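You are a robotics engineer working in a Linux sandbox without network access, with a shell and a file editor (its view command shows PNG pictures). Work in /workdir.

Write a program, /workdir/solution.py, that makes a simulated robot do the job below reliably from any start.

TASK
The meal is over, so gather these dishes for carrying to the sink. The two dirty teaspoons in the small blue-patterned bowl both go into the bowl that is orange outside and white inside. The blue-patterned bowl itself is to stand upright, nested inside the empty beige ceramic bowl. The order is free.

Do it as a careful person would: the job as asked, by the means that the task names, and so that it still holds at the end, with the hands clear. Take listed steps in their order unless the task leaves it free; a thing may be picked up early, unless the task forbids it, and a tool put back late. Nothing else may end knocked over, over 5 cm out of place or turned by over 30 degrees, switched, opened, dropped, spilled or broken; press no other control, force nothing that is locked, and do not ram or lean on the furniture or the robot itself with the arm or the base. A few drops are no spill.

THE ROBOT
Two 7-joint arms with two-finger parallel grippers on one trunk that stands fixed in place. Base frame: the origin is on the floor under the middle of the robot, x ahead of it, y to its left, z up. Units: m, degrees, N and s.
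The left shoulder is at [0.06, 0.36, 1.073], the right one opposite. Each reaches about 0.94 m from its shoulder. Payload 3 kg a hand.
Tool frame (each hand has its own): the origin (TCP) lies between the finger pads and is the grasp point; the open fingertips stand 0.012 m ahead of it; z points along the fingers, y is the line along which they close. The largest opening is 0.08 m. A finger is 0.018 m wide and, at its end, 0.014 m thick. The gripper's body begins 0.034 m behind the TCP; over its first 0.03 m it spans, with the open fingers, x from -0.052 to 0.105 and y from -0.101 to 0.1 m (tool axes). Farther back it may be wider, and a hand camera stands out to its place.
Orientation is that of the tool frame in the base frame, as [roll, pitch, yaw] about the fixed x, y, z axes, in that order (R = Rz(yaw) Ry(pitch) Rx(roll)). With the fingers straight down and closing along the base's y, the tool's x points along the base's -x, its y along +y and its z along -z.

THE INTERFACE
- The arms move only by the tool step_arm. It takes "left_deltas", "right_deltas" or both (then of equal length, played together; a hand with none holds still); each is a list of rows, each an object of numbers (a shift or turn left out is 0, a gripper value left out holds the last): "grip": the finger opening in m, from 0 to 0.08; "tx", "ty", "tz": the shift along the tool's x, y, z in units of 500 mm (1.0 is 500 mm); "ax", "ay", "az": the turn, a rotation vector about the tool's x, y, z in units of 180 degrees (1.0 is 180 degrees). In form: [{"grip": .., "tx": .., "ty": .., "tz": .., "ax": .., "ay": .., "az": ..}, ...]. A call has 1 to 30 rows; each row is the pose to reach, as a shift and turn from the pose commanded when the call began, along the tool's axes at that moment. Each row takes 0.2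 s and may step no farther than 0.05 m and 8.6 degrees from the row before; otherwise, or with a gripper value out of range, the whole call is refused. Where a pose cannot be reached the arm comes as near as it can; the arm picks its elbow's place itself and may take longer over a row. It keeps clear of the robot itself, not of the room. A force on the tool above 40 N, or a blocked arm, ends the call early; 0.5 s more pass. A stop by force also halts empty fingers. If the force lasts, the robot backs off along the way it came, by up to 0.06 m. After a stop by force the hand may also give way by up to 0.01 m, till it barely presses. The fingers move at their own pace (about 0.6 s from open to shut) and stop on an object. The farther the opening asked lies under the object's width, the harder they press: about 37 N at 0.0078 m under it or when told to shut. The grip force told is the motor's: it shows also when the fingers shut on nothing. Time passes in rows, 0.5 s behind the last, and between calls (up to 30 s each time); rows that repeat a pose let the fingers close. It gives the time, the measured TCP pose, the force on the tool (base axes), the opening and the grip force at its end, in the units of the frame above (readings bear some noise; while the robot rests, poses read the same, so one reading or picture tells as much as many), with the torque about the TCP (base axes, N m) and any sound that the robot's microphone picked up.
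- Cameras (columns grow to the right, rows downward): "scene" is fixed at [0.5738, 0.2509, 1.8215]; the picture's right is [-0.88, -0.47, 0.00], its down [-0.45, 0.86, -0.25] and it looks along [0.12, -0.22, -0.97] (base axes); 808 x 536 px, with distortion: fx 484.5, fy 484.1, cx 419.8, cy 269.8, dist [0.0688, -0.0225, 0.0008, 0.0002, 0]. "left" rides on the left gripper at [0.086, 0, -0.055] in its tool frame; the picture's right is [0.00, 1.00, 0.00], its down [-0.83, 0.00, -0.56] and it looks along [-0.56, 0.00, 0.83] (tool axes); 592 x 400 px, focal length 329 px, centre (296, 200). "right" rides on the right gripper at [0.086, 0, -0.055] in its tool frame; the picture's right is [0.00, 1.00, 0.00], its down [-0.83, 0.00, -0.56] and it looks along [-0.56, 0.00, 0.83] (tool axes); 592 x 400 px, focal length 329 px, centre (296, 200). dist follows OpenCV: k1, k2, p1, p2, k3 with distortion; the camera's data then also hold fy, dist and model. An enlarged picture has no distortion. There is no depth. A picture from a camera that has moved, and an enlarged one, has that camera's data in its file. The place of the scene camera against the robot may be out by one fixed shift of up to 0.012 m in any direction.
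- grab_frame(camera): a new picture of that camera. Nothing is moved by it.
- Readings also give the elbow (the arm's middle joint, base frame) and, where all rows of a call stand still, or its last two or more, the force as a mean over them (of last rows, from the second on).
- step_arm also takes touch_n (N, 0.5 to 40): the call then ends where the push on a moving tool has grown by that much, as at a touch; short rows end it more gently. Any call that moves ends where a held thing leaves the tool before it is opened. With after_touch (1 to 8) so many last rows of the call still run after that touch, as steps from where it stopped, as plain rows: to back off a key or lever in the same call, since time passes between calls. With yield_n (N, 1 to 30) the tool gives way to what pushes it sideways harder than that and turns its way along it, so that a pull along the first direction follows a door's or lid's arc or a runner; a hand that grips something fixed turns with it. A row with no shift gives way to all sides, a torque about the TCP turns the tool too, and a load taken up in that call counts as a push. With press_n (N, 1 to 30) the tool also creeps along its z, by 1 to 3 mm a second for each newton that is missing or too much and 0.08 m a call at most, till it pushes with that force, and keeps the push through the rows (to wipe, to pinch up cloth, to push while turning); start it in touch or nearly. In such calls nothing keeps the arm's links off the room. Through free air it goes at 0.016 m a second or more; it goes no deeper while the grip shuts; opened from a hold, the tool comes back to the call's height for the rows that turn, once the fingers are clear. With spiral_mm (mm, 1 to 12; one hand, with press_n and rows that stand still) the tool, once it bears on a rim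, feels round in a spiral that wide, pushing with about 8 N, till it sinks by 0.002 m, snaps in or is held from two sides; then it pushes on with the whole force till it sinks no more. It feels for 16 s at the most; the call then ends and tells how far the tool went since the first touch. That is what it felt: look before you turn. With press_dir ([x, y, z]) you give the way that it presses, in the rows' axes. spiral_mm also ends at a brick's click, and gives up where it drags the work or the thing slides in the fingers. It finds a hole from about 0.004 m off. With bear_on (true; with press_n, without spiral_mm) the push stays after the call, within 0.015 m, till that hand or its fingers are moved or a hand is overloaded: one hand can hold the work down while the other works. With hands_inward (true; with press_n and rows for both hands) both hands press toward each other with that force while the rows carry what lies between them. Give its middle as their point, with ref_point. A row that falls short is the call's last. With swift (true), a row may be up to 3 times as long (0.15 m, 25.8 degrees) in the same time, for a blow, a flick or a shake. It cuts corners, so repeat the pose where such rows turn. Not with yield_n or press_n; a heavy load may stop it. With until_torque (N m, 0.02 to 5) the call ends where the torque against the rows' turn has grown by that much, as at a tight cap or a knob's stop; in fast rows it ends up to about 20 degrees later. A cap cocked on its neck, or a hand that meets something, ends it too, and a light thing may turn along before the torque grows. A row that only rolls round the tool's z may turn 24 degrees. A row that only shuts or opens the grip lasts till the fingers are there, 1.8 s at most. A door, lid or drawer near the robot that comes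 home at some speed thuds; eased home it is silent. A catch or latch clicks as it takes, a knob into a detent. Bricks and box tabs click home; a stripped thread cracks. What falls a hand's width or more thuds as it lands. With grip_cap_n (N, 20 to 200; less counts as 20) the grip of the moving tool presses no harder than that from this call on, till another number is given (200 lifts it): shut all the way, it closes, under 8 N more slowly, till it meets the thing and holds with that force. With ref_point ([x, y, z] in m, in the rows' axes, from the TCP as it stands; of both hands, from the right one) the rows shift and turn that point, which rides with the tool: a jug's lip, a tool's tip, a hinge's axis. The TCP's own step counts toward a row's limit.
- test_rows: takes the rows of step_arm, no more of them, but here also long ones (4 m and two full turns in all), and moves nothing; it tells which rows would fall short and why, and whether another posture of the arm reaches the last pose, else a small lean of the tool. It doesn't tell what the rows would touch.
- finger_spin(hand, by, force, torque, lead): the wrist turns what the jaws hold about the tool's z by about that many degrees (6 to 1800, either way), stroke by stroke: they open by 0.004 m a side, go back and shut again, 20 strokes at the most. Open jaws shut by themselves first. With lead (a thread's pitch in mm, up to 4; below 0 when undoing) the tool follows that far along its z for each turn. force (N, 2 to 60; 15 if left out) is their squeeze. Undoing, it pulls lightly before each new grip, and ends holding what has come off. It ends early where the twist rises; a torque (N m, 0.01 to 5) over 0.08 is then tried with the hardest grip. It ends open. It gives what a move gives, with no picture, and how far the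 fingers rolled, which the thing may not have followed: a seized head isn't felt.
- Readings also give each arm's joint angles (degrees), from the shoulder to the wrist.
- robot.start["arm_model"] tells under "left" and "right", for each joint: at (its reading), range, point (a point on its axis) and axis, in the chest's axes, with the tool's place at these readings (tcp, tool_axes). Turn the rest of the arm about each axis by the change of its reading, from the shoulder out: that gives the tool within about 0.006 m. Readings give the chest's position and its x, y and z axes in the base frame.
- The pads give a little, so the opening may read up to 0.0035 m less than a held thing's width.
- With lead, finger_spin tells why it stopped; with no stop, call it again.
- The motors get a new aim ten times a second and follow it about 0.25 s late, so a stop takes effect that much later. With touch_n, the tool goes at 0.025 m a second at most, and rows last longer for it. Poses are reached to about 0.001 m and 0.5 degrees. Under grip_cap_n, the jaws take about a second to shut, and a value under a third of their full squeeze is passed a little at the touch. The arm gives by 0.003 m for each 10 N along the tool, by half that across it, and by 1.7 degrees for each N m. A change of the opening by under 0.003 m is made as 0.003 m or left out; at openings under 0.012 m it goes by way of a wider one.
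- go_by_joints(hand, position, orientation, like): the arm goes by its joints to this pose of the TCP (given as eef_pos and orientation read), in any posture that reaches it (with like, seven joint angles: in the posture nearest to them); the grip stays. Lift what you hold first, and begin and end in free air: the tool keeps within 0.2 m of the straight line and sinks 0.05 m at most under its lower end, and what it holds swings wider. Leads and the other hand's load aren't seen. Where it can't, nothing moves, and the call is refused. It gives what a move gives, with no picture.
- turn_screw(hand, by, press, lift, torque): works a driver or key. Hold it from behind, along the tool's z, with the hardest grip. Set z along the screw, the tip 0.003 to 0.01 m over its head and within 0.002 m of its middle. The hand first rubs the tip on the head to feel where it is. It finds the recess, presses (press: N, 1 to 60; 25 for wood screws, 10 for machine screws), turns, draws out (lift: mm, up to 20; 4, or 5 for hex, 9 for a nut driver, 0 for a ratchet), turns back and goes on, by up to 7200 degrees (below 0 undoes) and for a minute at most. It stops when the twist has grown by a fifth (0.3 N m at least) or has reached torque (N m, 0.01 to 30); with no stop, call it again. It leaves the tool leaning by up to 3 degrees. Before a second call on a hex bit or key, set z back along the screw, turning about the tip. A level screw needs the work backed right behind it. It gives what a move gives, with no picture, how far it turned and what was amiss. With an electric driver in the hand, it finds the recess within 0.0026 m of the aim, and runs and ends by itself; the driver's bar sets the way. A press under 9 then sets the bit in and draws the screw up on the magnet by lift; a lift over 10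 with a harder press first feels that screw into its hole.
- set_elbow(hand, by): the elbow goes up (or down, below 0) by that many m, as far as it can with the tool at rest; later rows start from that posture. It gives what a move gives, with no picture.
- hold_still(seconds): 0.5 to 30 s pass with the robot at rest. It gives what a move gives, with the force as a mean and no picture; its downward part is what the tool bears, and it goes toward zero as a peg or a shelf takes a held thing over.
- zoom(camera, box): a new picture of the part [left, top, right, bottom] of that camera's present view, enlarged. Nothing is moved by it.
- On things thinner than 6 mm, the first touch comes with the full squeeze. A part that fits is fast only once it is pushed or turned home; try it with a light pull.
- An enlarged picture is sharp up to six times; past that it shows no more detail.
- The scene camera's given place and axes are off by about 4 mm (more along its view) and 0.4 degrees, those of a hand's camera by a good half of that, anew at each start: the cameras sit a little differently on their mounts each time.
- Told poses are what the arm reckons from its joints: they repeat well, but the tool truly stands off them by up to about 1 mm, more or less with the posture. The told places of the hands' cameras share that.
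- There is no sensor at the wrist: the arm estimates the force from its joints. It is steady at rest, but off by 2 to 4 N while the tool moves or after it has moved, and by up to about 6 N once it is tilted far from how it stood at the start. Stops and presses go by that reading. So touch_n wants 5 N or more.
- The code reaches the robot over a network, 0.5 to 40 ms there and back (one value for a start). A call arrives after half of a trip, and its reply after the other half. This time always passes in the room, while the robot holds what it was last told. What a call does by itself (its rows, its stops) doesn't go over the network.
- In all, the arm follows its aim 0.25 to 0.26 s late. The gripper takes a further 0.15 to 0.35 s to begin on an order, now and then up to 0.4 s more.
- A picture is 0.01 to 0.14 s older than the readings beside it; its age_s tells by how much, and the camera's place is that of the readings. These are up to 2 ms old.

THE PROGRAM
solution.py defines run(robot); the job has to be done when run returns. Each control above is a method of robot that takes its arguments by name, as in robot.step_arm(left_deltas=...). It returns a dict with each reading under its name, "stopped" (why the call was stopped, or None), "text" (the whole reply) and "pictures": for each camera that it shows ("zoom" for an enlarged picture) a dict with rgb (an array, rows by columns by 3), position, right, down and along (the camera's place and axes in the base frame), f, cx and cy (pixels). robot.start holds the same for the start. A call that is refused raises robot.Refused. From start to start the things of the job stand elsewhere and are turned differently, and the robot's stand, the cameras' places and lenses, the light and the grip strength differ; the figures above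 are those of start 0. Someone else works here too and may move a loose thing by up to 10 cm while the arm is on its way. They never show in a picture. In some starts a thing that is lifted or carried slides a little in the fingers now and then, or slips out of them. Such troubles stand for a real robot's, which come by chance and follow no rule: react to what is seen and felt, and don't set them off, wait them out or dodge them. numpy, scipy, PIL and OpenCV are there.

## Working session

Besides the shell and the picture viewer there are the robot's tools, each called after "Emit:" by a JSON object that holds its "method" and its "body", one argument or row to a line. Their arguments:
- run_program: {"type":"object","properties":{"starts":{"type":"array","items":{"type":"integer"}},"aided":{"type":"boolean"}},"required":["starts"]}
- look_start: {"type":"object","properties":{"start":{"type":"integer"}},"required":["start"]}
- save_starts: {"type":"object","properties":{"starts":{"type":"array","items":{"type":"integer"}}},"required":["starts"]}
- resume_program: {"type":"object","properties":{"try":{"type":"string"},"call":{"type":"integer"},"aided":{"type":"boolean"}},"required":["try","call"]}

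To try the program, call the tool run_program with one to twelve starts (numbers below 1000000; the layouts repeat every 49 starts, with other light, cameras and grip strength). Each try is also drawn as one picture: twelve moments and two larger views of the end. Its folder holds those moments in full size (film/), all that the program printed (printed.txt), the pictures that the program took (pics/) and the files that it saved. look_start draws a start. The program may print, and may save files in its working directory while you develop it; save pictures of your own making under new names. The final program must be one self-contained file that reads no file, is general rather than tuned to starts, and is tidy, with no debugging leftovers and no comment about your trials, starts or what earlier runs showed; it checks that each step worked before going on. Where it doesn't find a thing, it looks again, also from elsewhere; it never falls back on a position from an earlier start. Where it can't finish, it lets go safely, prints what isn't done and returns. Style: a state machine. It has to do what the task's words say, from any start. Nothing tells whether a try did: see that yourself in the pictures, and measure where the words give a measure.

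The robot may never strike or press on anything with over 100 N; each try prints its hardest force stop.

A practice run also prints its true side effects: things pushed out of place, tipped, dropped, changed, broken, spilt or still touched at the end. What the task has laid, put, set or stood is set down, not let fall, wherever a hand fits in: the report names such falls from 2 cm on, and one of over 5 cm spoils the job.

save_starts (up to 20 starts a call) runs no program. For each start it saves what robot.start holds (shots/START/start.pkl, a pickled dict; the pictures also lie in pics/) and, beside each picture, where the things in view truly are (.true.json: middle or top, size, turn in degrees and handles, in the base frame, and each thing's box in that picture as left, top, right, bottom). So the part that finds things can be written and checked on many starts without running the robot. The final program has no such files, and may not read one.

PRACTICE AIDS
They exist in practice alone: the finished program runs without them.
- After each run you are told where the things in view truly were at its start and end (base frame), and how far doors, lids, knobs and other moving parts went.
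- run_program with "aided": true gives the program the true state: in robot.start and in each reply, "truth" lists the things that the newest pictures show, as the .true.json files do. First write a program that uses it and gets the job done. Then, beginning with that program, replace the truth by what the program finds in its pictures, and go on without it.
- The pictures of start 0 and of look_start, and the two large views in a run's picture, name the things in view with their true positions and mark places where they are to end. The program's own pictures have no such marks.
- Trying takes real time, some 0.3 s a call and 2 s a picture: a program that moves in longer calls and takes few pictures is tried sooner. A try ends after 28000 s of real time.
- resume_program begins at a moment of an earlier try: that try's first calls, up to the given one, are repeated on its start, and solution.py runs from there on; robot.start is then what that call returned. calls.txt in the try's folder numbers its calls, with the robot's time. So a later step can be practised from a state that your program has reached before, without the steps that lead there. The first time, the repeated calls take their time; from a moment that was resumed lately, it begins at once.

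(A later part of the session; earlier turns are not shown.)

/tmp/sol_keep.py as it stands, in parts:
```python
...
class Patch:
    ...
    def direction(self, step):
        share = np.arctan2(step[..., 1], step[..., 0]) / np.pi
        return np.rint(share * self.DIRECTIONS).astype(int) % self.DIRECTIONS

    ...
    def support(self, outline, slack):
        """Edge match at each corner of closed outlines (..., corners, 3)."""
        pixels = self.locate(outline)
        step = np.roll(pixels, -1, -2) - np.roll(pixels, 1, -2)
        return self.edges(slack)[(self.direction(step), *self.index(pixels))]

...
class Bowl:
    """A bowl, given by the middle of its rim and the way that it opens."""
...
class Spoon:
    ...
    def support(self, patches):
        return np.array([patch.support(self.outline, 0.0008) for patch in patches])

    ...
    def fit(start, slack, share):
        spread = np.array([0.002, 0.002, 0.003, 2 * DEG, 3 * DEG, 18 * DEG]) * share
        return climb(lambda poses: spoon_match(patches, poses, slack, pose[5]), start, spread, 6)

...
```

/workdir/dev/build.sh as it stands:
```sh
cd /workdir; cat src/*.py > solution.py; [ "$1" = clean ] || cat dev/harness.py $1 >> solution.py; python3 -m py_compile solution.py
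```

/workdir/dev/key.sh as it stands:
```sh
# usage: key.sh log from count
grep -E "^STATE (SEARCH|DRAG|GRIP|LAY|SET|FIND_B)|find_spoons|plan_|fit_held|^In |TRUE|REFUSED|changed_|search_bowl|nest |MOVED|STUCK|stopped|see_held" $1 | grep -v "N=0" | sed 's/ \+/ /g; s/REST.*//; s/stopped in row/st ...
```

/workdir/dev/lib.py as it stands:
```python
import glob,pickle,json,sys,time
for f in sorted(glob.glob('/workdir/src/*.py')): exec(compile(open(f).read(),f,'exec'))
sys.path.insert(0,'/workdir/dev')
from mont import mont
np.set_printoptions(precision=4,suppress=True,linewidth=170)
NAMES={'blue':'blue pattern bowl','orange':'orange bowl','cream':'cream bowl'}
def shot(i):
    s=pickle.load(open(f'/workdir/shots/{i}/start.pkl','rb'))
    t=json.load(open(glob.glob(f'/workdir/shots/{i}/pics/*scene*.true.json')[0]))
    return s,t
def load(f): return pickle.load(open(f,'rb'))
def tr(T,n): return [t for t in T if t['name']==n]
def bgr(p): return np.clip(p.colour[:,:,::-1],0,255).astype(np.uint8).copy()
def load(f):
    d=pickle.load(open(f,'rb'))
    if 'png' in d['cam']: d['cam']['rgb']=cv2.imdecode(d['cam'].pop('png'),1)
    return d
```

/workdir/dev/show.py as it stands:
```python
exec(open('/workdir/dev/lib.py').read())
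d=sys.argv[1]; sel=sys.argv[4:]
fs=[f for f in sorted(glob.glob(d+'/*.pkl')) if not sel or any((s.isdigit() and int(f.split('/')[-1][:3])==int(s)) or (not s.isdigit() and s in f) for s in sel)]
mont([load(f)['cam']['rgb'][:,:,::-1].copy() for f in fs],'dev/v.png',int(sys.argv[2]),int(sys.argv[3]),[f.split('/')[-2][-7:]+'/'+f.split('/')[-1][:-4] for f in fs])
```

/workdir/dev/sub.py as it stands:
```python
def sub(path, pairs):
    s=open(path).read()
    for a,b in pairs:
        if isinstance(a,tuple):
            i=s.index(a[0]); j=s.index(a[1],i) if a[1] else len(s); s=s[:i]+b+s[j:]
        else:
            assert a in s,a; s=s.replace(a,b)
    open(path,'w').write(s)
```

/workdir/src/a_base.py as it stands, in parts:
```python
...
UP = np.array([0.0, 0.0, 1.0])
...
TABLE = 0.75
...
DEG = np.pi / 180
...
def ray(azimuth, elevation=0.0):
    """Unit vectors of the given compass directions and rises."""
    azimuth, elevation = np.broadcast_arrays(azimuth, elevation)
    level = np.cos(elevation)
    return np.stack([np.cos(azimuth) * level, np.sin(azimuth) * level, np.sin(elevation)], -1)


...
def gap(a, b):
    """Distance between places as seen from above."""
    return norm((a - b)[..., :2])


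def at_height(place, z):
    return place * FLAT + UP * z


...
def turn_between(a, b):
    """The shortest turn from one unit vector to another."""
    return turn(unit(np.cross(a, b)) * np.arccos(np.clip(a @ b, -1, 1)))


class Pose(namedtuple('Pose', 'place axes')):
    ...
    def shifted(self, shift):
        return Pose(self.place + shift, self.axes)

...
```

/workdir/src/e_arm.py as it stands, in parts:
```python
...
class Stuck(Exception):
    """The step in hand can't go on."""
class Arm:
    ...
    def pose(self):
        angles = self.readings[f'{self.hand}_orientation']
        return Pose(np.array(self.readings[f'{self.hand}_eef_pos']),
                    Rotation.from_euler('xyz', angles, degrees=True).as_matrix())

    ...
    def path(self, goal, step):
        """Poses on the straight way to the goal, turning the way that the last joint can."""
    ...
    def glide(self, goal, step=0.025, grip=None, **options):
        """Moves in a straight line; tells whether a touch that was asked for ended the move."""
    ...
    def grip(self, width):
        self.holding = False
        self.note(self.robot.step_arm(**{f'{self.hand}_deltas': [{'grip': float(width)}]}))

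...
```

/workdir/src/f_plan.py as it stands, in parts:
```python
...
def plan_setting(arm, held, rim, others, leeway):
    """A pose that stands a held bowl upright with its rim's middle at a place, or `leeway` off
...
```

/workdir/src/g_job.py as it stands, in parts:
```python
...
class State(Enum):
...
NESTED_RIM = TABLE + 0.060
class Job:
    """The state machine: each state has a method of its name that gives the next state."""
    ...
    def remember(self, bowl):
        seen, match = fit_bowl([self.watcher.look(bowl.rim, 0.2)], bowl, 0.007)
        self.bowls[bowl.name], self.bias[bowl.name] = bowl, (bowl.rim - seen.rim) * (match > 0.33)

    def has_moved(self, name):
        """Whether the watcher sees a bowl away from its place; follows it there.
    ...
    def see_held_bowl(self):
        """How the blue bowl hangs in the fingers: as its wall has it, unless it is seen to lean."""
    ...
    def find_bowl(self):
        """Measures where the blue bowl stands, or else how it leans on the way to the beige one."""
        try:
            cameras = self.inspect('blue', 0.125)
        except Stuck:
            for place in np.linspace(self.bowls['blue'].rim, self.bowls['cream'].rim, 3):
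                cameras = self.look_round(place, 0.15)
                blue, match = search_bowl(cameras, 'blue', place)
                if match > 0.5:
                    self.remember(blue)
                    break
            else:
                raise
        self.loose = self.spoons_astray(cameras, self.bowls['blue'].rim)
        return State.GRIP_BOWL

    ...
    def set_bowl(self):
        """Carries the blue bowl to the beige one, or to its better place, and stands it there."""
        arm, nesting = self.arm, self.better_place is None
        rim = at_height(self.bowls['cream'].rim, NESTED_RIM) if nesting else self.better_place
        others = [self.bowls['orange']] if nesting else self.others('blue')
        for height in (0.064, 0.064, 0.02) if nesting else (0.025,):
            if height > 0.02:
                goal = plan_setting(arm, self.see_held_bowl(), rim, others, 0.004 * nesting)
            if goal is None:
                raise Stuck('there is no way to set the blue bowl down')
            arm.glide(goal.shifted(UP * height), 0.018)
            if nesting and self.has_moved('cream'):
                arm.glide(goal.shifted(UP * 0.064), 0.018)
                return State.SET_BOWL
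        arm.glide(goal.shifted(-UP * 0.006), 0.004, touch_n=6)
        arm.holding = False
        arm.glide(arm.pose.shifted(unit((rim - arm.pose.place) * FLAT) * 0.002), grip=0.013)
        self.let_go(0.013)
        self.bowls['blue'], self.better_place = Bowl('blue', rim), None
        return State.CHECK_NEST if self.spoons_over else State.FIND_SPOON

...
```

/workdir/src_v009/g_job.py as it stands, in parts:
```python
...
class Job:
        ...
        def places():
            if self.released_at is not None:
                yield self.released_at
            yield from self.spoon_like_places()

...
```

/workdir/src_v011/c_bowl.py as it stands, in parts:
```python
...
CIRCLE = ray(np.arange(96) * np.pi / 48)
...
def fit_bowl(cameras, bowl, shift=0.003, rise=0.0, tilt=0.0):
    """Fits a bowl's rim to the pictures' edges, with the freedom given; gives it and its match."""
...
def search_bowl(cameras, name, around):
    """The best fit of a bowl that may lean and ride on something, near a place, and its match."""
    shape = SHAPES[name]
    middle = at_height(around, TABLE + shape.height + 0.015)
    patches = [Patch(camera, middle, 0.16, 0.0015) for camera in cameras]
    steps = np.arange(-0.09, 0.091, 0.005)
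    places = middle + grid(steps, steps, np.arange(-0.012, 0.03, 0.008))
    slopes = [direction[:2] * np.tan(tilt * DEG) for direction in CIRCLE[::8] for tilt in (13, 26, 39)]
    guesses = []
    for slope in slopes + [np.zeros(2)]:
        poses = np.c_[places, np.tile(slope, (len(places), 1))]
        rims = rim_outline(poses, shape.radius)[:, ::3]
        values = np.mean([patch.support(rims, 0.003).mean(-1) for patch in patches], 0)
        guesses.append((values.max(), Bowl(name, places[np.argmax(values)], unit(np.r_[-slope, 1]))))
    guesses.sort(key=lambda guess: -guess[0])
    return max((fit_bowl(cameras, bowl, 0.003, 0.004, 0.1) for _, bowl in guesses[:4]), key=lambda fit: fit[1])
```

```bash
cd /workdir && for s in 23 17 11 20; do echo == $s; sh dev/key.sh runs/014_start$s/log.txt 1 50 | grep -v "^STATE"; done; grep has_moved runs/014_start17/log.txt
```

```text
== 23
 [5] plan_bowl_grasp 0.1s [ 0.7956 -0.0191 0.792 ] hd -81 lean [16. 2. -0.] open 0.035
 TRUE-MOVE blue [0.849, -0.01, 0.805] 1
 [9] see_held_bowl tilt 0.7 seen 0.8 err [ 1. -0. 0.] m 0.40 0.43
 [9] plan_setting 0.1s [ 0.851 -0.0788 0.7914] hd -91 lean [17. -0. -0.]
 c22 step right t28.2 [0.8511, -0.0788, 0.7917] [22, 72, -2, 48, -6, 44, -64] F [1.2, -0.4, 0.0] w 0.0044 stop 8 (right hand): the force on the tool changed by as much as was asked; the 
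 TRUE-MOVE blue [0.907, -0.079, 0.776] 0
 nest 0.38 [-22. -1. 20.] 27
 [17] plan_bowl_grasp 1.6s [ 0.8374 -0.042 0.792 ] hd 63 lean [ 25. -13. -0.] open 0.07
 TRUE-MOVE blue [0.894, -0.068, 0.844] 11
 [21] see_held_bowl tilt 11.2 seen 9.5 err [-6. 0. 14.] m 0.43 0.39
 [21] plan_setting 0.0s [0.6959 0.2412 0.7984] hd 23 lean [ 7. -15. -0.]
 TRUE-MOVE blue [0.72, 0.187, 0.834] 0
 [23] see_held_bowl tilt 0.0 seen 0.8 err [-3. 1. 14.] m 0.66 0.62
 [23] plan_setting 0.0s [0.6958 0.2412 0.7984] hd 23 lean [ 7. -15. -0.]
 TRUE-MOVE blue [0.721, 0.188, 0.789] 0
 c59 step left t73.6 [0.6959, 0.2412, 0.8123] [-15, 39, 25, 111, -1, 24, -153] F [2.0, -0.5, -0.1] w 0.0026 stop 4 (left hand): the force on the tool changed by as much as was asked; the c 
 TRUE-MOVE blue [0.721, 0.187, 0.783] 0
 nest 0.77 [ 4. -6. 9.] 1
== 17
 [5] plan_bowl_grasp 0.1s [ 0.7999 -0.0363 0.792 ] hd -114 lean [15. -7. -0.] open 0.035
 [6] has_moved STUCK 0.26 0.31 0.26 0.11
In GRIP_BOWL, the blue bowl is out of sight.
 nest 0.36 [ 12. -20. 17.] 26
 [15] plan_bowl_grasp 0.1s [ 0.8005 -0.0352 0.792 ] hd 62 lean [14. -8. -0.] open 0.035
 TRUE-MOVE blue [0.847, -0.061, 0.845] 1
 [19] see_held_bowl tilt 1.1 seen 2.7 err [2. 0. 1.] m 0.43 0.46
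 [19] plan_setting 0.0s [0.7145 0.3201 0.7984] hd 32 lean [ 9. -14. -0.]
 TRUE-MOVE blue [0.743, 0.273, 0.846] 1
 [21] see_held_bowl tilt 0.4 seen 1.0 err [2. 0. 0.] m 0.63 0.58
 [21] plan_setting 0.0s [0.7145 0.3201 0.7984] hd 32 lean [ 9. -14. -0.]
 TRUE-MOVE blue [0.742, 0.273, 0.803] 1
 c48 step left t59.8 [0.7145, 0.3194, 0.7993] [-16, 40, 19, 109, 6, 24, -156] F [-1.0, 2.3, -0.7] w 0.0029 stop 7 (left hand): the force on the tool changed by as much as was asked; the c 
 TRUE-MOVE blue [0.742, 0.274, 0.783] 0
 nest 0.81 [ 3. -5. 9.] 2
== 11
 [5] plan_bowl_grasp 0.1s [ 0.798 -0.1253 0.792 ] hd -72 lean [15. 5. -0.] open 0.035
 [8] has_moved STUCK 0.28 0.27 0.28 0.21
In GRIP_BOWL, the blue bowl is out of sight.
 nest 0.31 [-18. 1. 15.] 15
 [17] plan_bowl_grasp 0.3s [ 0.7978 -0.0959 0.792 ] hd 74 lean [27. -8. -0.] open 0.035
 TRUE-MOVE blue [0.853, -0.11, 0.857] 11
 [21] see_held_bowl tilt 11.0 seen 11.6 err [-0. -2. 0.] m 0.35 0.36
 [21] plan_setting 0.0s [0.669 0.0483 0.7984] hd 104 lean [16. 4. -0.]
 TRUE-MOVE blue [0.723, 0.062, 0.847] 0
 [23] see_held_bowl tilt 0.2 seen 0.3 err [ 0. -1. 0.] m 0.34 0.33
 [23] plan_setting 0.0s [0.6689 0.0484 0.7984] hd 104 lean [16. 4. -0.]
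 TRUE-MOVE blue [0.722, 0.064, 0.803] 0
 c52 step left t64.5 [0.6693, 0.0483, 0.7989] [37, 42, -9, 104, -14, 23, -33] F [0.0, -0.4, -0.8] w 0.0045 stop 7 (left hand): the force on the tool changed by as much as was asked; the c 
 TRUE-MOVE blue [0.723, 0.063, 0.783] 0
 nest 0.85 [6. 4. 9.] 1
== 20
 [5] plan_bowl_grasp 0.1s [ 0.8002 -0.1274 0.792 ] hd -73 lean [15. 5. -0.] open 0.035
 [8] has_moved STUCK 0.31 0.31 0.24 0.13
In GRIP_BOWL, the blue bowl is out of sight.
 nest 0.40 [-25. 1. 20.] 30
 [17] plan_bowl_grasp 0.1s [ 0.8002 -0.0803 0.792 ] hd 59 lean [ 21. -12. -0.] open 0.035
 TRUE-MOVE blue [0.847, -0.111, 0.852] 7
 [21] see_held_bowl tilt 7.0 seen 6.8 err [2. 2. 3.] m 0.44 0.43
 [21] plan_setting 0.0s [0.675 0.2677 0.7984] hd 29 lean [ 8. -15. -0.]
 TRUE-MOVE blue [0.701, 0.219, 0.843] 2
 [23] see_held_bowl tilt 0.2 seen 1.4 err [1. 1. 3.] m 0.62 0.67
 [23] plan_setting 0.0s [0.6748 0.2676 0.7984] hd 30 lean [ 8. -15. -0.]
 TRUE-MOVE blue [0.699, 0.218, 0.844] 1
 TRUE-MOVE blue [0.701, 0.218, 0.801] 2
 c52 step left t62.7 [0.6749, 0.2675, 0.802] [-16, 37, 23, 118, 2, 19, -151] F [0.1, -1.7, -0.8] w 0.0027 stop 6 (left hand): the force on the tool changed by as much as was asked; the c 
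 TRUE-MOVE blue [0.702, 0.218, 0.783] 0
 nest 0.74 [ 2. -6. 9.] 3
    [6] has_moved STUCK 0.26 0.31 0.26 0.11
    [16] has_moved blue no m 0.56
    [17] has_moved blue no m 0.42
    [18] has_moved blue no m 0.34
    [20] has_moved cream no m 0.53
    [22] has_moved cream no m 0.54
    [23] has_moved cream no m 0.47
    [28] has_moved orange no m 0.55
    [29] has_moved cream no m 0.58
```

```bash
cd /workdir && cat > /tmp/e.py <<'E'
exec(open('dev/sub.py').read())
sub('src/g_job.py',[
(("        for height in (0.064, 0.064, 0.02)","        arm.glide(goal.shifted(-UP * 0.006)"),'''        over = UP * (0.064 if nesting else 0.025)
        for _ in range(2):
            goal = plan_setting(arm, self.see_held_bowl(), rim, others, 0.004 * nesting)
            if goal is None:
                raise Stuck('there is no way to set the blue bowl down')
            arm.glide(goal.shifted(over), 0.018)
            if nesting and self.has_moved('cream'):
                return State.SET_BOWL
        arm.glide(goal.shifted(UP * 0.02), 0.005, touch_n=6)
        if nesting and self.has_moved('cream'):
            arm.glide(goal.shifted(over), 0.018)
            return State.SET_BOWL
'''),
])
E
python3 /tmp/e.py; cat > dev/scen_bowldrop.py <<'E'
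def scenario():
    rng = np.random.default_rng(int(abs(_S.start['left_eef_pos'][0]) * 1e4) + 1)
    orig = Job.set_bowl; n = [0]
    def setb(self):
        n[0] += 1
        arm = self.arm
        if n[0] == 1:
            goal = plan_setting(arm, self.see_held_bowl(), at_height(self.bowls['cream'].rim, NESTED_RIM), [], 0).shifted(UP * 0.064)
            way = arm.path(goal, 0.004); L = gap(goal.place, arm.pose.place)
            u = rng.uniform(0.04, 0.13); arm.glide(way[int((1 - u / L) * len(way))], 0.018)
            arm.grip(0.03); self.robot.hold_still(seconds=1.0)
            raise Stuck(f'TEST drop {u:.3f} before cream')
        if n[0] == 2:
            c = self.bowls['cream']; self.bowls['cream'] = Bowl('cream', c.rim + ray(rng.uniform(0, 6.3)) * rng.uniform(0.03, 0.1)); print('TEST belief', self.bowls['cream'].rim - c.rim)
        return orig(self)
    Job.set_bowl = setb
    orig2 = Job.lay_spoon; m = [0]
    def lay(self):
        m[0] += 1
        if m[0] == 1:
            c = self.bowls['orange']; self.bowls['orange'] = Bowl('orange', c.rim + ray(rng.uniform(0, 6.3)) * rng.uniform(0.03, 0.1)); print('TEST belief', self.bowls['orange'].rim - c.rim)
        return orig2(self)
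    Job.lay_spoon = lay
E
sh dev/build.sh dev/scen_bowldrop.py
```

```text
(no output)
```

Emit:
{"method": "run_program", "body": {
  "starts": [2,3,7,9,13,15,19,21],
  "aided": true
}}

```text
start 2: the program ran to its end; ended at 261 s after 196 calls; force stops 0; side effects: none; picture: runs/015_start2/film.png
truly, at the start (base frame, m): dirty teaspoon middle [0.866, -0.042, 0.79], turned -64.0 degrees; orange bowl middle [0.771, -0.305, 0.788], turned 11.0 degrees; dirty teaspoon middle [0.835, -0.041, 0.79], turned -104.0 degrees; blue pattern bowl middle [0.85, -0.01, 0.776], turned -90.0 degrees; cream bowl middle [0.7, 0.255, 0.776], turned 88.0 degrees; rice crumb middle [0.9, -0.198, 0.753], turned 50.0 degrees
truly, at the end (base frame, m): dirty teaspoon middle [0.744, -0.295, 0.797], turned -142.0 degrees; orange bowl middle [0.771, -0.305, 0.788], turned 11.0 degrees; dirty teaspoon middle [0.766, -0.319, 0.786], turned -155.0 degrees; blue pattern bowl middle [0.699, 0.253, 0.783], turned -161.0 degrees; cream bowl middle [0.698, 0.257, 0.776], turned 87.0 degrees
TEST belief [ 0.0439 -0.0354  0.    ]
In SET_BOWL, TEST drop 0.096 before cream.
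TEST belief [ 0.031  -0.0287  0.    ]
Done: both teaspoons are in the orange bowl and the blue bowl is nested.
real 542 robot 260.8 pics 92

start 3: the program ran to its end; ended at 267 s after 201 calls; force stops 0; side effects: none; picture: runs/015_start3/film.png
truly, at the start (base frame, m): dirty teaspoon middle [0.766, -0.142, 0.79], turned -64.0 degrees; orange bowl middle [0.657, -0.423, 0.788], turned 51.0 degrees; dirty teaspoon middle [0.735, -0.141, 0.79], turned -104.0 degrees; blue pattern bowl middle [0.75, -0.11, 0.776], turned -90.0 degrees; cream bowl middle [0.695, 0.067, 0.776], turned -33.0 degrees
truly, at the end (base frame, m): dirty teaspoon middle [0.632, -0.421, 0.794], turned -142.0 degrees; orange bowl middle [0.657, -0.423, 0.788], turned 51.0 degrees; dirty teaspoon middle [0.639, -0.44, 0.793], turned -163.0 degrees; blue pattern bowl middle [0.694, 0.07, 0.783], turned -46.0 degrees; cream bowl middle [0.69, 0.069, 0.776], turned -33.0 degrees
TEST belief [-0.0941  0.0027  0.    ]
In SET_BOWL, TEST drop 0.101 before cream.
TEST belief [-0.0048 -0.0758  0.    ]
In SET_BOWL, the cream bowl is out of sight.
Done: both teaspoons are in the orange bowl and the blue bowl is nested.
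real 558 robot 266.3 pics 89

start 7: the program ran to its end; ended at 278 s after 214 calls; force stops 0; side effects: none; picture: runs/015_start7/film.png
truly, at the start (base frame, m): dirty teaspoon middle [0.816, -0.142, 0.79], turned -64.0 degrees; orange bowl middle [0.696, -0.429, 0.788], turned -161.0 degrees; dirty teaspoon middle [0.785, -0.141, 0.79], turned -104.0 degrees; blue pattern bowl middle [0.8, -0.11, 0.776], turned -90.0 degrees; cream bowl middle [0.629, 0.124, 0.776], turned -150.0 degrees
truly, at the end (base frame, m): dirty teaspoon middle [0.674, -0.426, 0.792], turned -138.0 degrees; orange bowl middle [0.699, -0.43, 0.788], turned -160.0 degrees; dirty teaspoon middle [0.69, -0.438, 0.786], turned -174.0 degrees; blue pattern bowl middle [0.626, 0.124, 0.783], turned -168.0 degrees; cream bowl middle [0.627, 0.13, 0.776], turned -149.0 degrees
In GRIP_SPOON, the blue bowl is out of sight.
TEST belief [-0.0202  0.0348  0.    ]
In SET_BOWL, TEST drop 0.101 before cream.
TEST belief [0.0669 0.0083 0.    ]
Done: both teaspoons are in the orange bowl and the blue bowl is nested.
real 582 robot 278.1 pics 101

start 9: the program ran to its end; ended at 175 s after 130 calls; force stops 0; side effects: bowl blue was dropped, not set down; picture: runs/015_start9/film.png
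truly, at the start (base frame, m): dirty teaspoon middle [0.766, -0.092, 0.79], turned -64.0 degrees; orange bowl middle [0.637, -0.419, 0.788], turned -9.0 degrees; dirty teaspoon middle [0.735, -0.091, 0.79], turned -104.0 degrees; blue pattern bowl middle [0.75, -0.06, 0.776], turned -90.0 degrees; cream bowl middle [0.695, 0.295, 0.776], turned 26.0 degrees; rice crumb middle [0.8, -0.248, 0.753], turned 50.0 degrees; rice crumb middle [0.812, -0.226, 0.753], turned -90.0 degrees; rice crumb middle [0.807, -0.182, 0.753], turned 120.0 degrees; rice crumb middle [0.84, -0.202, 0.753], turned -20.0 degrees; rice crumb middle [0.872, -0.214, 0.753], turned -170.0 degrees
truly, at the end (base frame, m): dirty teaspoon middle [0.62, -0.436, 0.793], turned 178.0 degrees; orange bowl middle [0.637, -0.419, 0.788], turned -9.0 degrees; dirty teaspoon middle [0.619, -0.41, 0.792], turned -162.0 degrees; blue pattern bowl middle [0.696, 0.292, 0.783], turned -143.0 degrees; cream bowl middle [0.695, 0.295, 0.776], turned 27.0 degrees
TEST belief [-0.0602  0.0172  0.    ]
In SET_BOWL, TEST drop 0.042 before cream.
Done: both teaspoons are in the orange bowl and the blue bowl is nested.
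real 274 robot 174.7 pics 59

start 13: the program ran to its end; ended at 261 s after 193 calls; force stops 0; side effects: none; picture: runs/015_start13/film.png
truly, at the start (base frame, m): dirty teaspoon middle [0.816, -0.142, 0.79], turned -64.0 degrees; orange bowl middle [0.642, -0.446, 0.788], turned 169.0 degrees; dirty teaspoon middle [0.785, -0.141, 0.79], turned -104.0 degrees; blue pattern bowl middle [0.8, -0.11, 0.776], turned -90.0 degrees; cream bowl middle [0.695, 0.192, 0.776], turned 136.0 degrees
truly, at the end (base frame, m): dirty teaspoon middle [0.625, -0.448, 0.792], turned -119.0 degrees; orange bowl middle [0.642, -0.446, 0.788], turned 169.0 degrees; dirty teaspoon middle [0.627, -0.456, 0.792], turned -165.0 degrees; blue pattern bowl middle [0.697, 0.196, 0.783], turned -66.0 degrees; cream bowl middle [0.692, 0.193, 0.776], turned 137.0 degrees
TEST belief [-0.0619  0.0549  0.    ]
In SET_BOWL, TEST drop 0.119 before cream.
In GRIP_BOWL, the blue bowl is out of sight.
TEST belief [0.0617 0.0332 0.    ]
Done: both teaspoons are in the orange bowl and the blue bowl is nested.
real 555 robot 260.9 pics 89

start 15: the program ran to its end; ended at 834 s after 725 calls; force stops 0; side effects: bowl blue tipped; picture: runs/015_start15/film.png
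truly, at the start (base frame, m): dirty teaspoon middle [0.766, -0.092, 0.79], turned -64.0 degrees; orange bowl middle [0.592, -0.3, 0.788], turned 77.0 degrees; dirty teaspoon middle [0.735, -0.091, 0.79], turned -104.0 degrees; blue pattern bowl middle [0.75, -0.06, 0.776], turned -90.0 degrees; cream bowl middle [0.571, 0.253, 0.776], turned -86.0 degrees; rice crumb middle [0.8, -0.248, 0.753], turned 50.0 degrees; dish rag middle [0.919, 0.264, 0.753], its own corners [[0.82, 0.37, 0.754], [0.902, 0.122, 0.754], [1.012, 0.159, 0.755], [0.934, 0.404, 0.753]], 99% lying open; rice crumb middle [0.812, -0.226, 0.753], turned -90.0 degrees
truly, at the end (base frame, m): dirty teaspoon middle [0.578, -0.321, 0.792], turned -166.0 degrees; orange bowl middle [0.592, -0.3, 0.788], turned 77.0 degrees; dirty teaspoon middle [0.575, -0.292, 0.788], turned -152.0 degrees; blue pattern bowl middle [0.618, 0.155, 0.795], turned -144.0 degrees; cream bowl middle [0.571, 0.253, 0.776], turned -86.0 degrees
TEST belief [ 0.0551 -0.0227  0.    ]
In LAY_SPOON, the held thing slipped out of the fingers.
In SET_BOWL, TEST drop 0.084 before cream.
In FIND_BOWL, the blue bowl does not stand where it was seen.
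In FIND_BOWL, the blue bowl does not stand where it was seen.
In FIND_BOWL, the blue bowl does not stand where it was seen.
In FIND_BOWL, the blue bowl does not stand where it was seen.
In FIND_BOWL, the blue bowl does not stand where it was seen.
In FIND_BOWL, the blue bowl does not stand where it was seen.
In FIND_BOWL, the blue bowl does not stand where it was seen.
In FIND_BOWL, the blue bowl does not stand where it was seen.
In FIND_BOWL, the blue bowl does not stand where it was seen.
In FIND_BOWL, the blue bowl does not stand where it was seen.
In FIND_BOWL, the blue bowl does not stand where it was seen.
Not done: the blue bowl is not seen nested in the beige bowl.
real 1508 robot 834.0 pics 371

start 19: the program ran to its end; ended at 246 s after 190 calls; force stops 0; side effects: none; picture: runs/015_start19/film.png
truly, at the start (base frame, m): dirty teaspoon middle [0.766, -0.042, 0.79], turned -64.0 degrees; orange bowl middle [0.585, -0.403, 0.788], turned 53.0 degrees; dirty teaspoon middle [0.735, -0.041, 0.79], turned -104.0 degrees; blue pattern bowl middle [0.75, -0.01, 0.776], turned -90.0 degrees; cream bowl middle [0.612, 0.237, 0.776], turned 87.0 degrees; rice crumb middle [0.8, -0.198, 0.753], turned 50.0 degrees; rice crumb middle [0.812, -0.176, 0.753], turned -90.0 degrees; rice crumb middle [0.807, -0.132, 0.753], turned 120.0 degrees; rice crumb middle [0.84, -0.152, 0.753], turned -20.0 degrees; rice crumb middle [0.872, -0.164, 0.753], turned -170.0 degrees
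truly, at the end (base frame, m): dirty teaspoon middle [0.564, -0.396, 0.792], turned -148.0 degrees; orange bowl middle [0.585, -0.403, 0.788], turned 53.0 degrees; dirty teaspoon middle [0.574, -0.422, 0.791], turned -167.0 degrees; blue pattern bowl middle [0.605, 0.243, 0.783], turned -151.0 degrees; cream bowl middle [0.606, 0.248, 0.776], turned 86.0 degrees
TEST belief [ 0.0074 -0.0721  0.    ]
In SET_BOWL, TEST drop 0.105 before cream.
TEST belief [-0.0467  0.0034  0.    ]
Done: both teaspoons are in the orange bowl and the blue bowl is nested.
real 516 robot 245.4 pics 89

start 21: the program ran to its end; ended at 173 s after 130 calls; force stops 0; side effects: none; picture: runs/015_start21/film.png
truly, at the start (base frame, m): dirty teaspoon middle [0.766, -0.092, 0.79], turned -64.0 degrees; orange bowl middle [0.579, -0.396, 0.788], turned 87.0 degrees; dirty teaspoon middle [0.735, -0.091, 0.79], turned -104.0 degrees; blue pattern bowl middle [0.75, -0.06, 0.776], turned -90.0 degrees; cream bowl middle [0.605, 0.238, 0.776], turned -155.0 degrees; dish rag middle [0.919, 0.264, 0.753], its own corners [[0.82, 0.37, 0.754], [0.902, 0.122, 0.754], [1.012, 0.159, 0.755], [0.934, 0.404, 0.753]], 99% lying open
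truly, at the end (base frame, m): dirty teaspoon middle [0.558, -0.384, 0.792], turned -168.0 degrees; orange bowl middle [0.579, -0.396, 0.788], turned 87.0 degrees; dirty teaspoon middle [0.569, -0.415, 0.791], turned -170.0 degrees; blue pattern bowl middle [0.607, 0.237, 0.783], turned -142.0 degrees; cream bowl middle [0.605, 0.238, 0.776], turned -155.0 degrees
TEST belief [ 0.0592 -0.0539  0.    ]
In SET_BOWL, TEST drop 0.053 before cream.
Done: both teaspoons are in the orange bowl and the blue bowl is nested.
real 265 robot 173.1 pics 59
```

```bash
cd /workdir; for s in 2 3 7 13 19; do echo == $s; sh dev/key.sh runs/015_start$s/log.txt 1 150 | sed -n '/TEST drop/,$p' | grep -v "^STATE" | cut -c1-140| head -14; done; echo; sh dev/key.sh runs/015_start15/log.txt 1 150 | sed -n '/TEST drop/,$p' | cut -c1-140 | head -20; ls runs/015_start15 | sed -n 60,84p | tr '\n' ' '
```

```text
== 2
In SET_BOWL, TEST drop 0.096 before cream.
 TRUE-MOVE blue [0.755, 0.16, 0.794] 56
 nest 0.39 [-25. -2. 20.] 31
 [69] inspect STUCK 0.18 0.12 0.10 0.08 0.19 0.17 0.19 0.18 0.11 0.11 0.08 0.19 0.17 0.20 0.19 0.12 0.11 0.08 0.18 0.17 0.19
 [72] search_bowl 4.8s 0.27 [0.8389 0.0742 0.7963] err 120 tilt 55
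 [75] search_bowl 5.2s 0.76 [0.7659 0.1428 0.8091] err 20 tilt 56
 [76] plan_bowl_grasp 0.1s [0.7188 0.1507 0.8404] hd 66 lean [-9. 37. -0.] open 0.035
 TRUE-MOVE blue [0.756, 0.156, 0.867] 50
 [80] see_held_bowl tilt 50.0 seen 50.9 err [ 1. -2. 0.] m 0.46 0.47
 [80] plan_setting 0.0s [0.7035 0.2695 0.7984] hd 30 lean [ 9. -14. -0.]
 TRUE-MOVE blue [0.731, 0.223, 0.847] 0
 [81] has_moved cream MOVED [0.6983 0.2536 0.801 ] err 2 m 0.08 0.62 0.30 0.11
 [82] see_held_bowl tilt 0.2 seen 0.4 err [ 1. -2. 3.] m 0.72 0.72
 [82] plan_setting 0.0s [0.6722 0.2981 0.7984] hd 30 lean [ 9. -14. -0.]
== 3
In SET_BOWL, TEST drop 0.101 before cream.
 TRUE-MOVE blue [0.736, -0.055, 0.776] 0
 TRUE-MOVE cream [0.694, 0.07, 0.776] 0
 nest 0.28 [-17. -5. 11.] 12
 [61] plan_bowl_grasp 0.1s [ 0.6824 -0.0516 0.792 ] hd 89 lean [16. -0. -0.] open 0.035
 TRUE-MOVE blue [0.737, -0.056, 0.842] 1
 [65] see_held_bowl tilt 0.8 seen 1.5 err [0. 4. 3.] m 0.43 0.46
 [65] plan_setting 0.0s [ 0.6364 -0.0111 0.7984] hd 99 lean [17. 3. -0.]
 TRUE-MOVE blue [0.692, -0.007, 0.844] 1
 [66] has_moved STUCK 0.11 0.16 0.21 0.23
In SET_BOWL, the cream bowl is out of sight.
 c150 step left t203.1 [0.6822, -0.0522, 0.7952] [36, 51, -2, 88, -16, 29, -44] F [-1.2, 0.1, -1.7] w 0.003 stop 17 (left hand): the force o
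 TRUE-MOVE blue [0.737, -0.057, 0.776] 0
 nest 0.26 [-16. -0. 11.] 10
== 7
In SET_BOWL, TEST drop 0.101 before cream.
 TRUE-MOVE blue [0.697, 0.026, 0.786] 25
 nest 0.31 [-21. -2. 14.] 22
 [81] inspect STUCK 0.54 0.16 0.12 0.41 0.28 0.13 0.17 0.53 0.17 0.14 0.41 0.28 0.13 0.14 0.54 0.17 0.11 0.41 0.22 0.14 0.19
 [84] search_bowl 4.7s 0.74 [0.7042 0.0186 0.8126] err 10 tilt 24
 [85] plan_bowl_grasp 0.1s [0.6634 0.0565 0.8249] hd 46 lean [-3. 8. -0.] open 0.035
 TRUE-MOVE blue [0.694, 0.028, 0.856] 25
 [89] see_held_bowl tilt 25.0 seen 28.6 err [3. 0. 2.] m 0.52 0.51
 [89] plan_setting 0.0s [0.681 0.1824 0.7984] hd 17 lean [ 5. -16. -0.]
 TRUE-MOVE blue [0.695, 0.129, 0.845] 0
 [90] has_moved cream MOVED [0.6279 0.1269 0.801 ] err 1 m 0.02 0.63 0.26 0.21
 [91] see_held_bowl tilt 0.1 seen 0.6 err [ 2. -0. 3.] m 0.67 0.65
 [91] plan_setting 0.0s [0.6218 0.178 0.7984] hd 7 lean [ 2. -17. -0.]
 TRUE-MOVE blue [0.627, 0.123, 0.844] 0
== 13
In SET_BOWL, TEST drop 0.119 before cream.
 TRUE-MOVE blue [0.737, 0.069, 0.776] 0
 TRUE-MOVE cream [0.694, 0.196, 0.776] 0
 nest 0.38 [-23. 0. 19.] 26
 [61] plan_bowl_grasp 0.1s [0.6824 0.0634 0.792 ] hd 97 lean [16. 2. -0.] open 0.035
 [64] has_moved STUCK 0.33 0.33 0.20 0.10
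In GRIP_BOWL, the blue bowl is out of sight.
 nest 0.37 [-22. -5. 17.] 25
 [73] plan_bowl_grasp 0.1s [0.6815 0.077 0.792 ] hd 82 lean [10. -1. -0.] open 0.035
 TRUE-MOVE blue [0.733, 0.069, 0.839] 7
 [77] see_held_bowl tilt 7.4 seen 7.7 err [2. 0. 0.] m 0.50 0.54
 [77] plan_setting 0.0s [0.7132 0.2026 0.7984] hd 122 lean [14. 9. -0.]
 TRUE-MOVE blue [0.76, 0.23, 0.848] 1
 [78] has_moved cream MOVED [0.6952 0.1955 0.801 ] err 1 m 0.07 0.64 0.19 0.13
== 19
In SET_BOWL, TEST drop 0.105 before cream.
 TRUE-MOVE blue [0.671, 0.141, 0.788] 33
 nest 0.27 [-15. -4. 9.] 8
 [69] inspect STUCK 0.44 0.14 0.09 0.29 0.28 0.15 0.14 0.45 0.13 0.10 0.30 0.27 0.33 0.14 0.43 0.13 0.08 0.30 0.26 0.33 0.27
 [72] search_bowl 5.0s 0.79 [0.6757 0.1327 0.8051] err 10 tilt 34
 [73] plan_bowl_grasp 0.1s [0.6315 0.1628 0.8249] hd 53 lean [-6. 19. -0.] open 0.035
 TRUE-MOVE blue [0.667, 0.143, 0.857] 34
 TRUE-MOVE cream [0.608, 0.242, 0.776] 0
 [77] see_held_bowl tilt 33.9 seen 35.9 err [ 1. 0. -4.] m 0.45 0.47
 [77] plan_setting 0.0s [0.5476 0.2946 0.7984] hd 15 lean [ 4. -16. -0.]
 TRUE-MOVE blue [0.561, 0.243, 0.852] 2
 [78] has_moved cream MOVED [0.6044 0.2448 0.801 ] err 5 m 0.11 0.44 0.59 0.10
 [79] see_held_bowl tilt 1.4 seen 1.4 err [ 1. -2. -3.] m 0.62 0.72
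 [79] plan_setting 0.0s [0.591 0.2946 0.7984] hd 15 lean [ 3. -16. -0.]

In SET_BOWL, TEST drop 0.084 before cream.
 TRUE-MOVE blue [0.618, 0.155, 0.795] 58
 nest 0.37 [-23. -5. 17.] 28
STATE FIND_BOWL
 [101] inspect STUCK 0.23 0.29 0.16 0.16 0.28 0.21 0.29 0.22 0.28 0.16 0.15 0.27 0.22 0.29 0.29 0.22 0.16 0.14 0.28 0.21 0.30
 [104] search_bowl 4.6s 0.35 [0.5527 0.2393 0.8135] err 107 tilt 21
 [107] search_bowl 4.1s 0.40 [0.5427 0.2511 0.8187] err 122 tilt 29
 [110] search_bowl 4.1s 0.45 [0.5466 0.2558 0.8248] err 124 tilt 27
In FIND_BOWL, the blue bowl does not stand where it was seen.
 nest 0.36 [-22. -1. 20.] 26
STATE FIND_BOWL
 [127] inspect STUCK 0.28 0.22 0.15 0.16 0.28 0.21 0.21 0.29 0.23 0.15 0.16 0.27 0.21 0.30 0.22 0.29 0.16 0.15 0.27 0.22 0.29
 [130] search_bowl 4.2s 0.34 [0.5533 0.2401 0.8146] err 107 tilt 21
 [133] search_bowl 3.8s 0.39 [0.5494 0.2358 0.8241] err 106 tilt 32
 [136] search_bowl 3.5s 0.43 [0.5468 0.2538 0.8261] err 122 tilt 27
In FIND_BOWL, the blue bowl does not stand where it was seen.
 nest 0.38 [-24. -1. 18.] 28
STATE FIND_BOWL
 [153] inspect STUCK 0.22 0.30 0.15 0.16 0.27 0.20 0.31 0.28 0.22 0.15 0.16 0.28 0.22 0.30 0.28 0.20 0.16 0.15 0.27 0.20 0.20
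 [156] search_bowl 3.7s 0.35 [0.552 0.24 0.8132] err 108 tilt 22
060_right_search_table-look_round.pkl 061_left_grip_spoon-has_moved.pkl 062_left_grip_spoon-has_moved.pkl 063_left_grip_spoon-has_moved.pkl 064_left_lay_spoon.pkl 065_left_lay_spoon.pkl 066_left_lay_spoon-has_moved.pkl 067_left_lay_spoon-has_moved.pkl 068_left_lay_spoon-has_moved.pkl 069_right_count_spoons-inspect-look_round.pkl 070_right_count_spoons-inspect-look_round.pkl 071_right_count_spoons-inspect-look_round.pkl 072_left_count_spoons-inspect-remember.pkl 073_left_check_nest-inspect-look_round.pkl 074_left_check_nest-inspect-look_round.pkl 075_left_check_nest-inspect-look_round.pkl 076_right_check_nest-inspect-remember.pkl 077_left_find_bowl-inspect-look_round.pkl 078_left_find_bowl-inspect-look_round.pkl 079_left_find_bowl-inspect-look_round.pkl 080_right_find_bowl-inspect-remember.pkl 081_right_grip_bowl-has_moved.pkl 082_right_grip_bowl-has_moved.pkl 083_right_grip_bowl-has_moved.pkl 084_right_see_held_bowl.pkl 
```

```bash
cd /workdir && cat > /tmp/e.py <<'E'
exec(open('dev/sub.py').read())
sub('src/c_bowl.py',[
(("    slopes = [direction[:2]",None),'''    guesses = []
    for tilt in np.arange(0, 66, 13) * DEG:
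        for azimuth in np.linspace(0, 2 * np.pi, int(27 * np.sin(tilt)) + 1, endpoint=False):
            opening = ray(azimuth, np.pi / 2 - tilt)
            rims = places[:, None] + shape.radius * CIRCLE[::3] @ turn_between(UP, opening).T
            values = np.mean([patch.support(rims, 0.003).mean(-1) for patch in patches], 0)
            guesses.append((values.max(), Bowl(name, places[np.argmax(values)], opening)))
    guesses.sort(key=lambda guess: -guess[0])
    fits = [fit_bowl(cameras, bowl, 0.003, 0.004, 0.1 / bowl.opening[2] ** 1.5) for _, bowl in guesses[:6]]
    return max(fits, key=lambda fit: fit[1])
'''),
])
E
python3 /tmp/e.py; cat > /tmp/q.py <<'E'
exec(open('/workdir/dev/lib.py').read())
for d,ns in (('015_start15',(102,105,108)),('015_start2',(70,73)),('015_start7',(82,)),('015_start19',(70,))):
    for n in ns:
        D=[load(glob.glob(f'runs/{d}/{k:03d}_*')[0]) for k in (n,n+1,n+2)]; cams=[x['cam'] for x in D]
        c=cams[1]; p=c['position']+c['along']*(TABLE+0.035-c['position'][2])/c['along'][2]
        t=[x for y in D for x in tr(y['truth'],NAMES['blue'])]
        t0=time.time(); b,m=search_bowl(cams,'blue',p); print(d,n,p,b.rim-b.opening*0.0265,round(b.tilt/DEG),round(m,2),t and (t[0]['centre'],t[0]['tilt']),round(time.time()-t0,1))
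E
python3 /tmp/q.py; python3 dev/show.py runs/015_start15 3 600 102 103 104 105 106 107
```

```text
015_start15 102 [0.6492 0.1078 0.785 ] [0.6173 0.152  0.7946] 58 0.77 ([0.618, 0.155, 0.795], 58) 5.5
015_start15 105 [0.6269 0.1588 0.785 ] [0.5552 0.2502 0.7955] 29 0.4 ([0.618, 0.155, 0.795], 58) 5.3
015_start15 108 [0.6055 0.2108 0.785 ] [0.5584 0.2526 0.8014] 28 0.44 ([0.618, 0.155, 0.795], 58) 5.2
015_start2 70 [ 0.8476 -0.0116  0.785 ] [0.8328 0.0782 0.7963] 75 0.59 ([0.755, 0.16, 0.794], 56) 5.5
015_start2 73 [0.7732 0.1217 0.785 ] [0.7526 0.1603 0.7944] 56 0.78 ([0.755, 0.16, 0.794], 56) 5.6
015_start7 82 [ 0.732  -0.0332  0.785 ] [0.6978 0.0274 0.7888] 25 0.74 ([0.697, 0.026, 0.786], 25) 5.7
015_start19 70 [0.7068 0.0916 0.785 ] [0.6675 0.1448 0.7827] 33 0.8 ([0.671, 0.141, 0.788], 33) 5.6
```

View /workdir/dev/v.png

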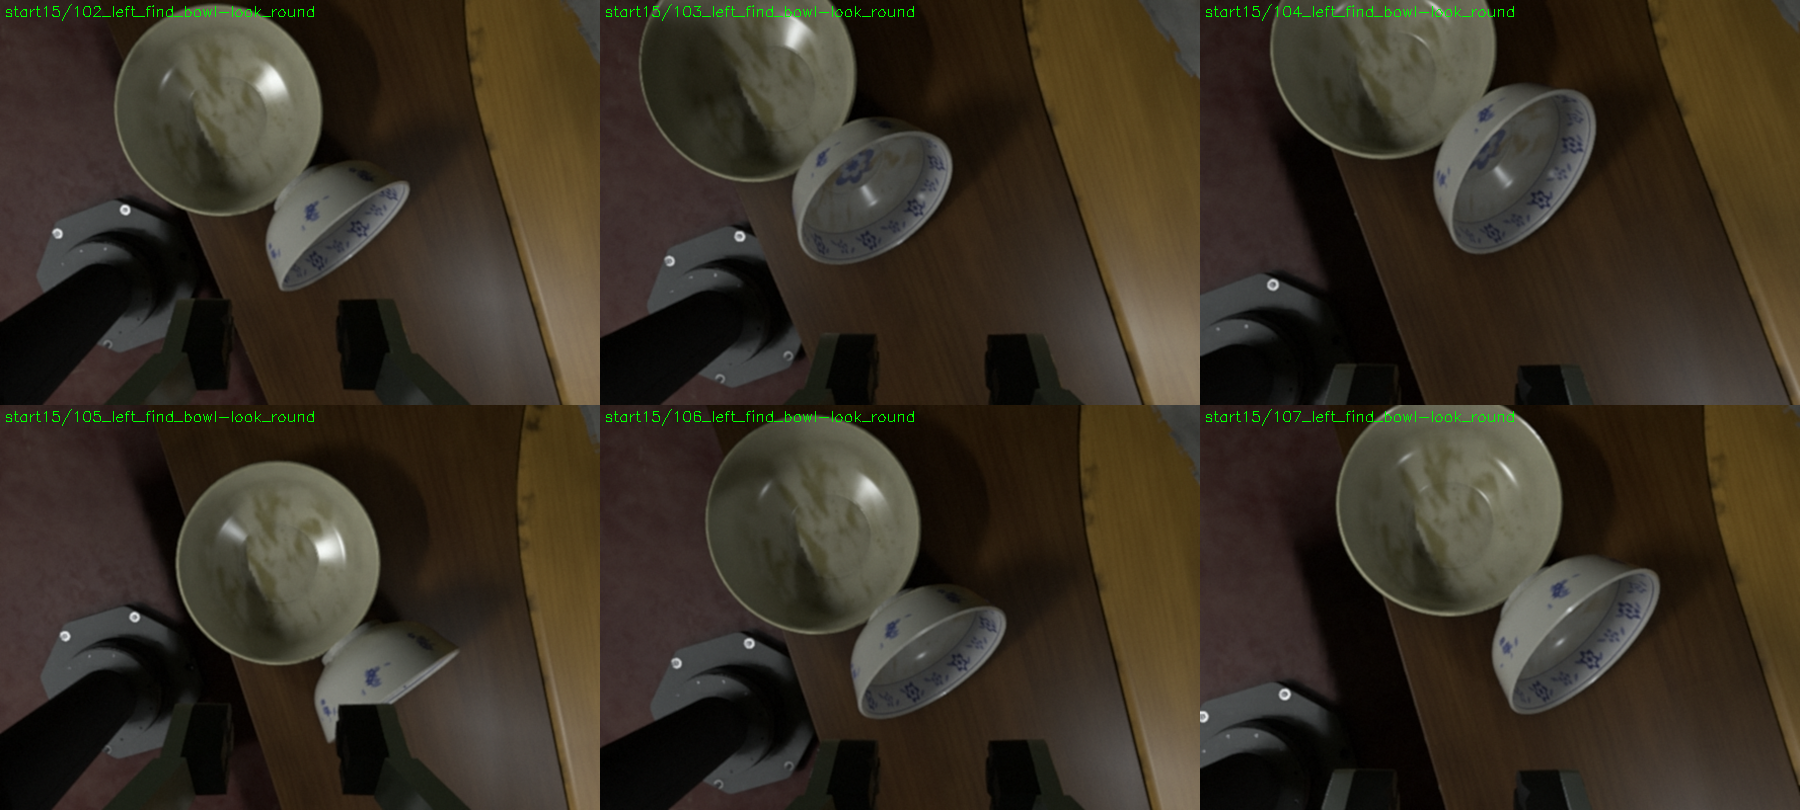

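```bash
cd /workdir && cat > /tmp/e.py <<'E'
exec(open('dev/sub.py').read())
sub('src/g_job.py',[
("self.bowls['cream'].rim, 3):","self.bowls['cream'].rim, 4):"),
("                if match > 0.5:\n                    self.remember(blue)","                if match > 0.6 and blue.tilt < 68 * DEG:\n                    self.remember(blue)"),
])
E
python3 /tmp/e.py; sh dev/build.sh; df -h /workdir | tail -1; du -sh runs; rm -f runs/00[3-8]*/*.pkl; du -sh runs
```

```text
/dev/vda        252G  6.0G   76G   8% /
4.5G	runs
3.7G	runs
```

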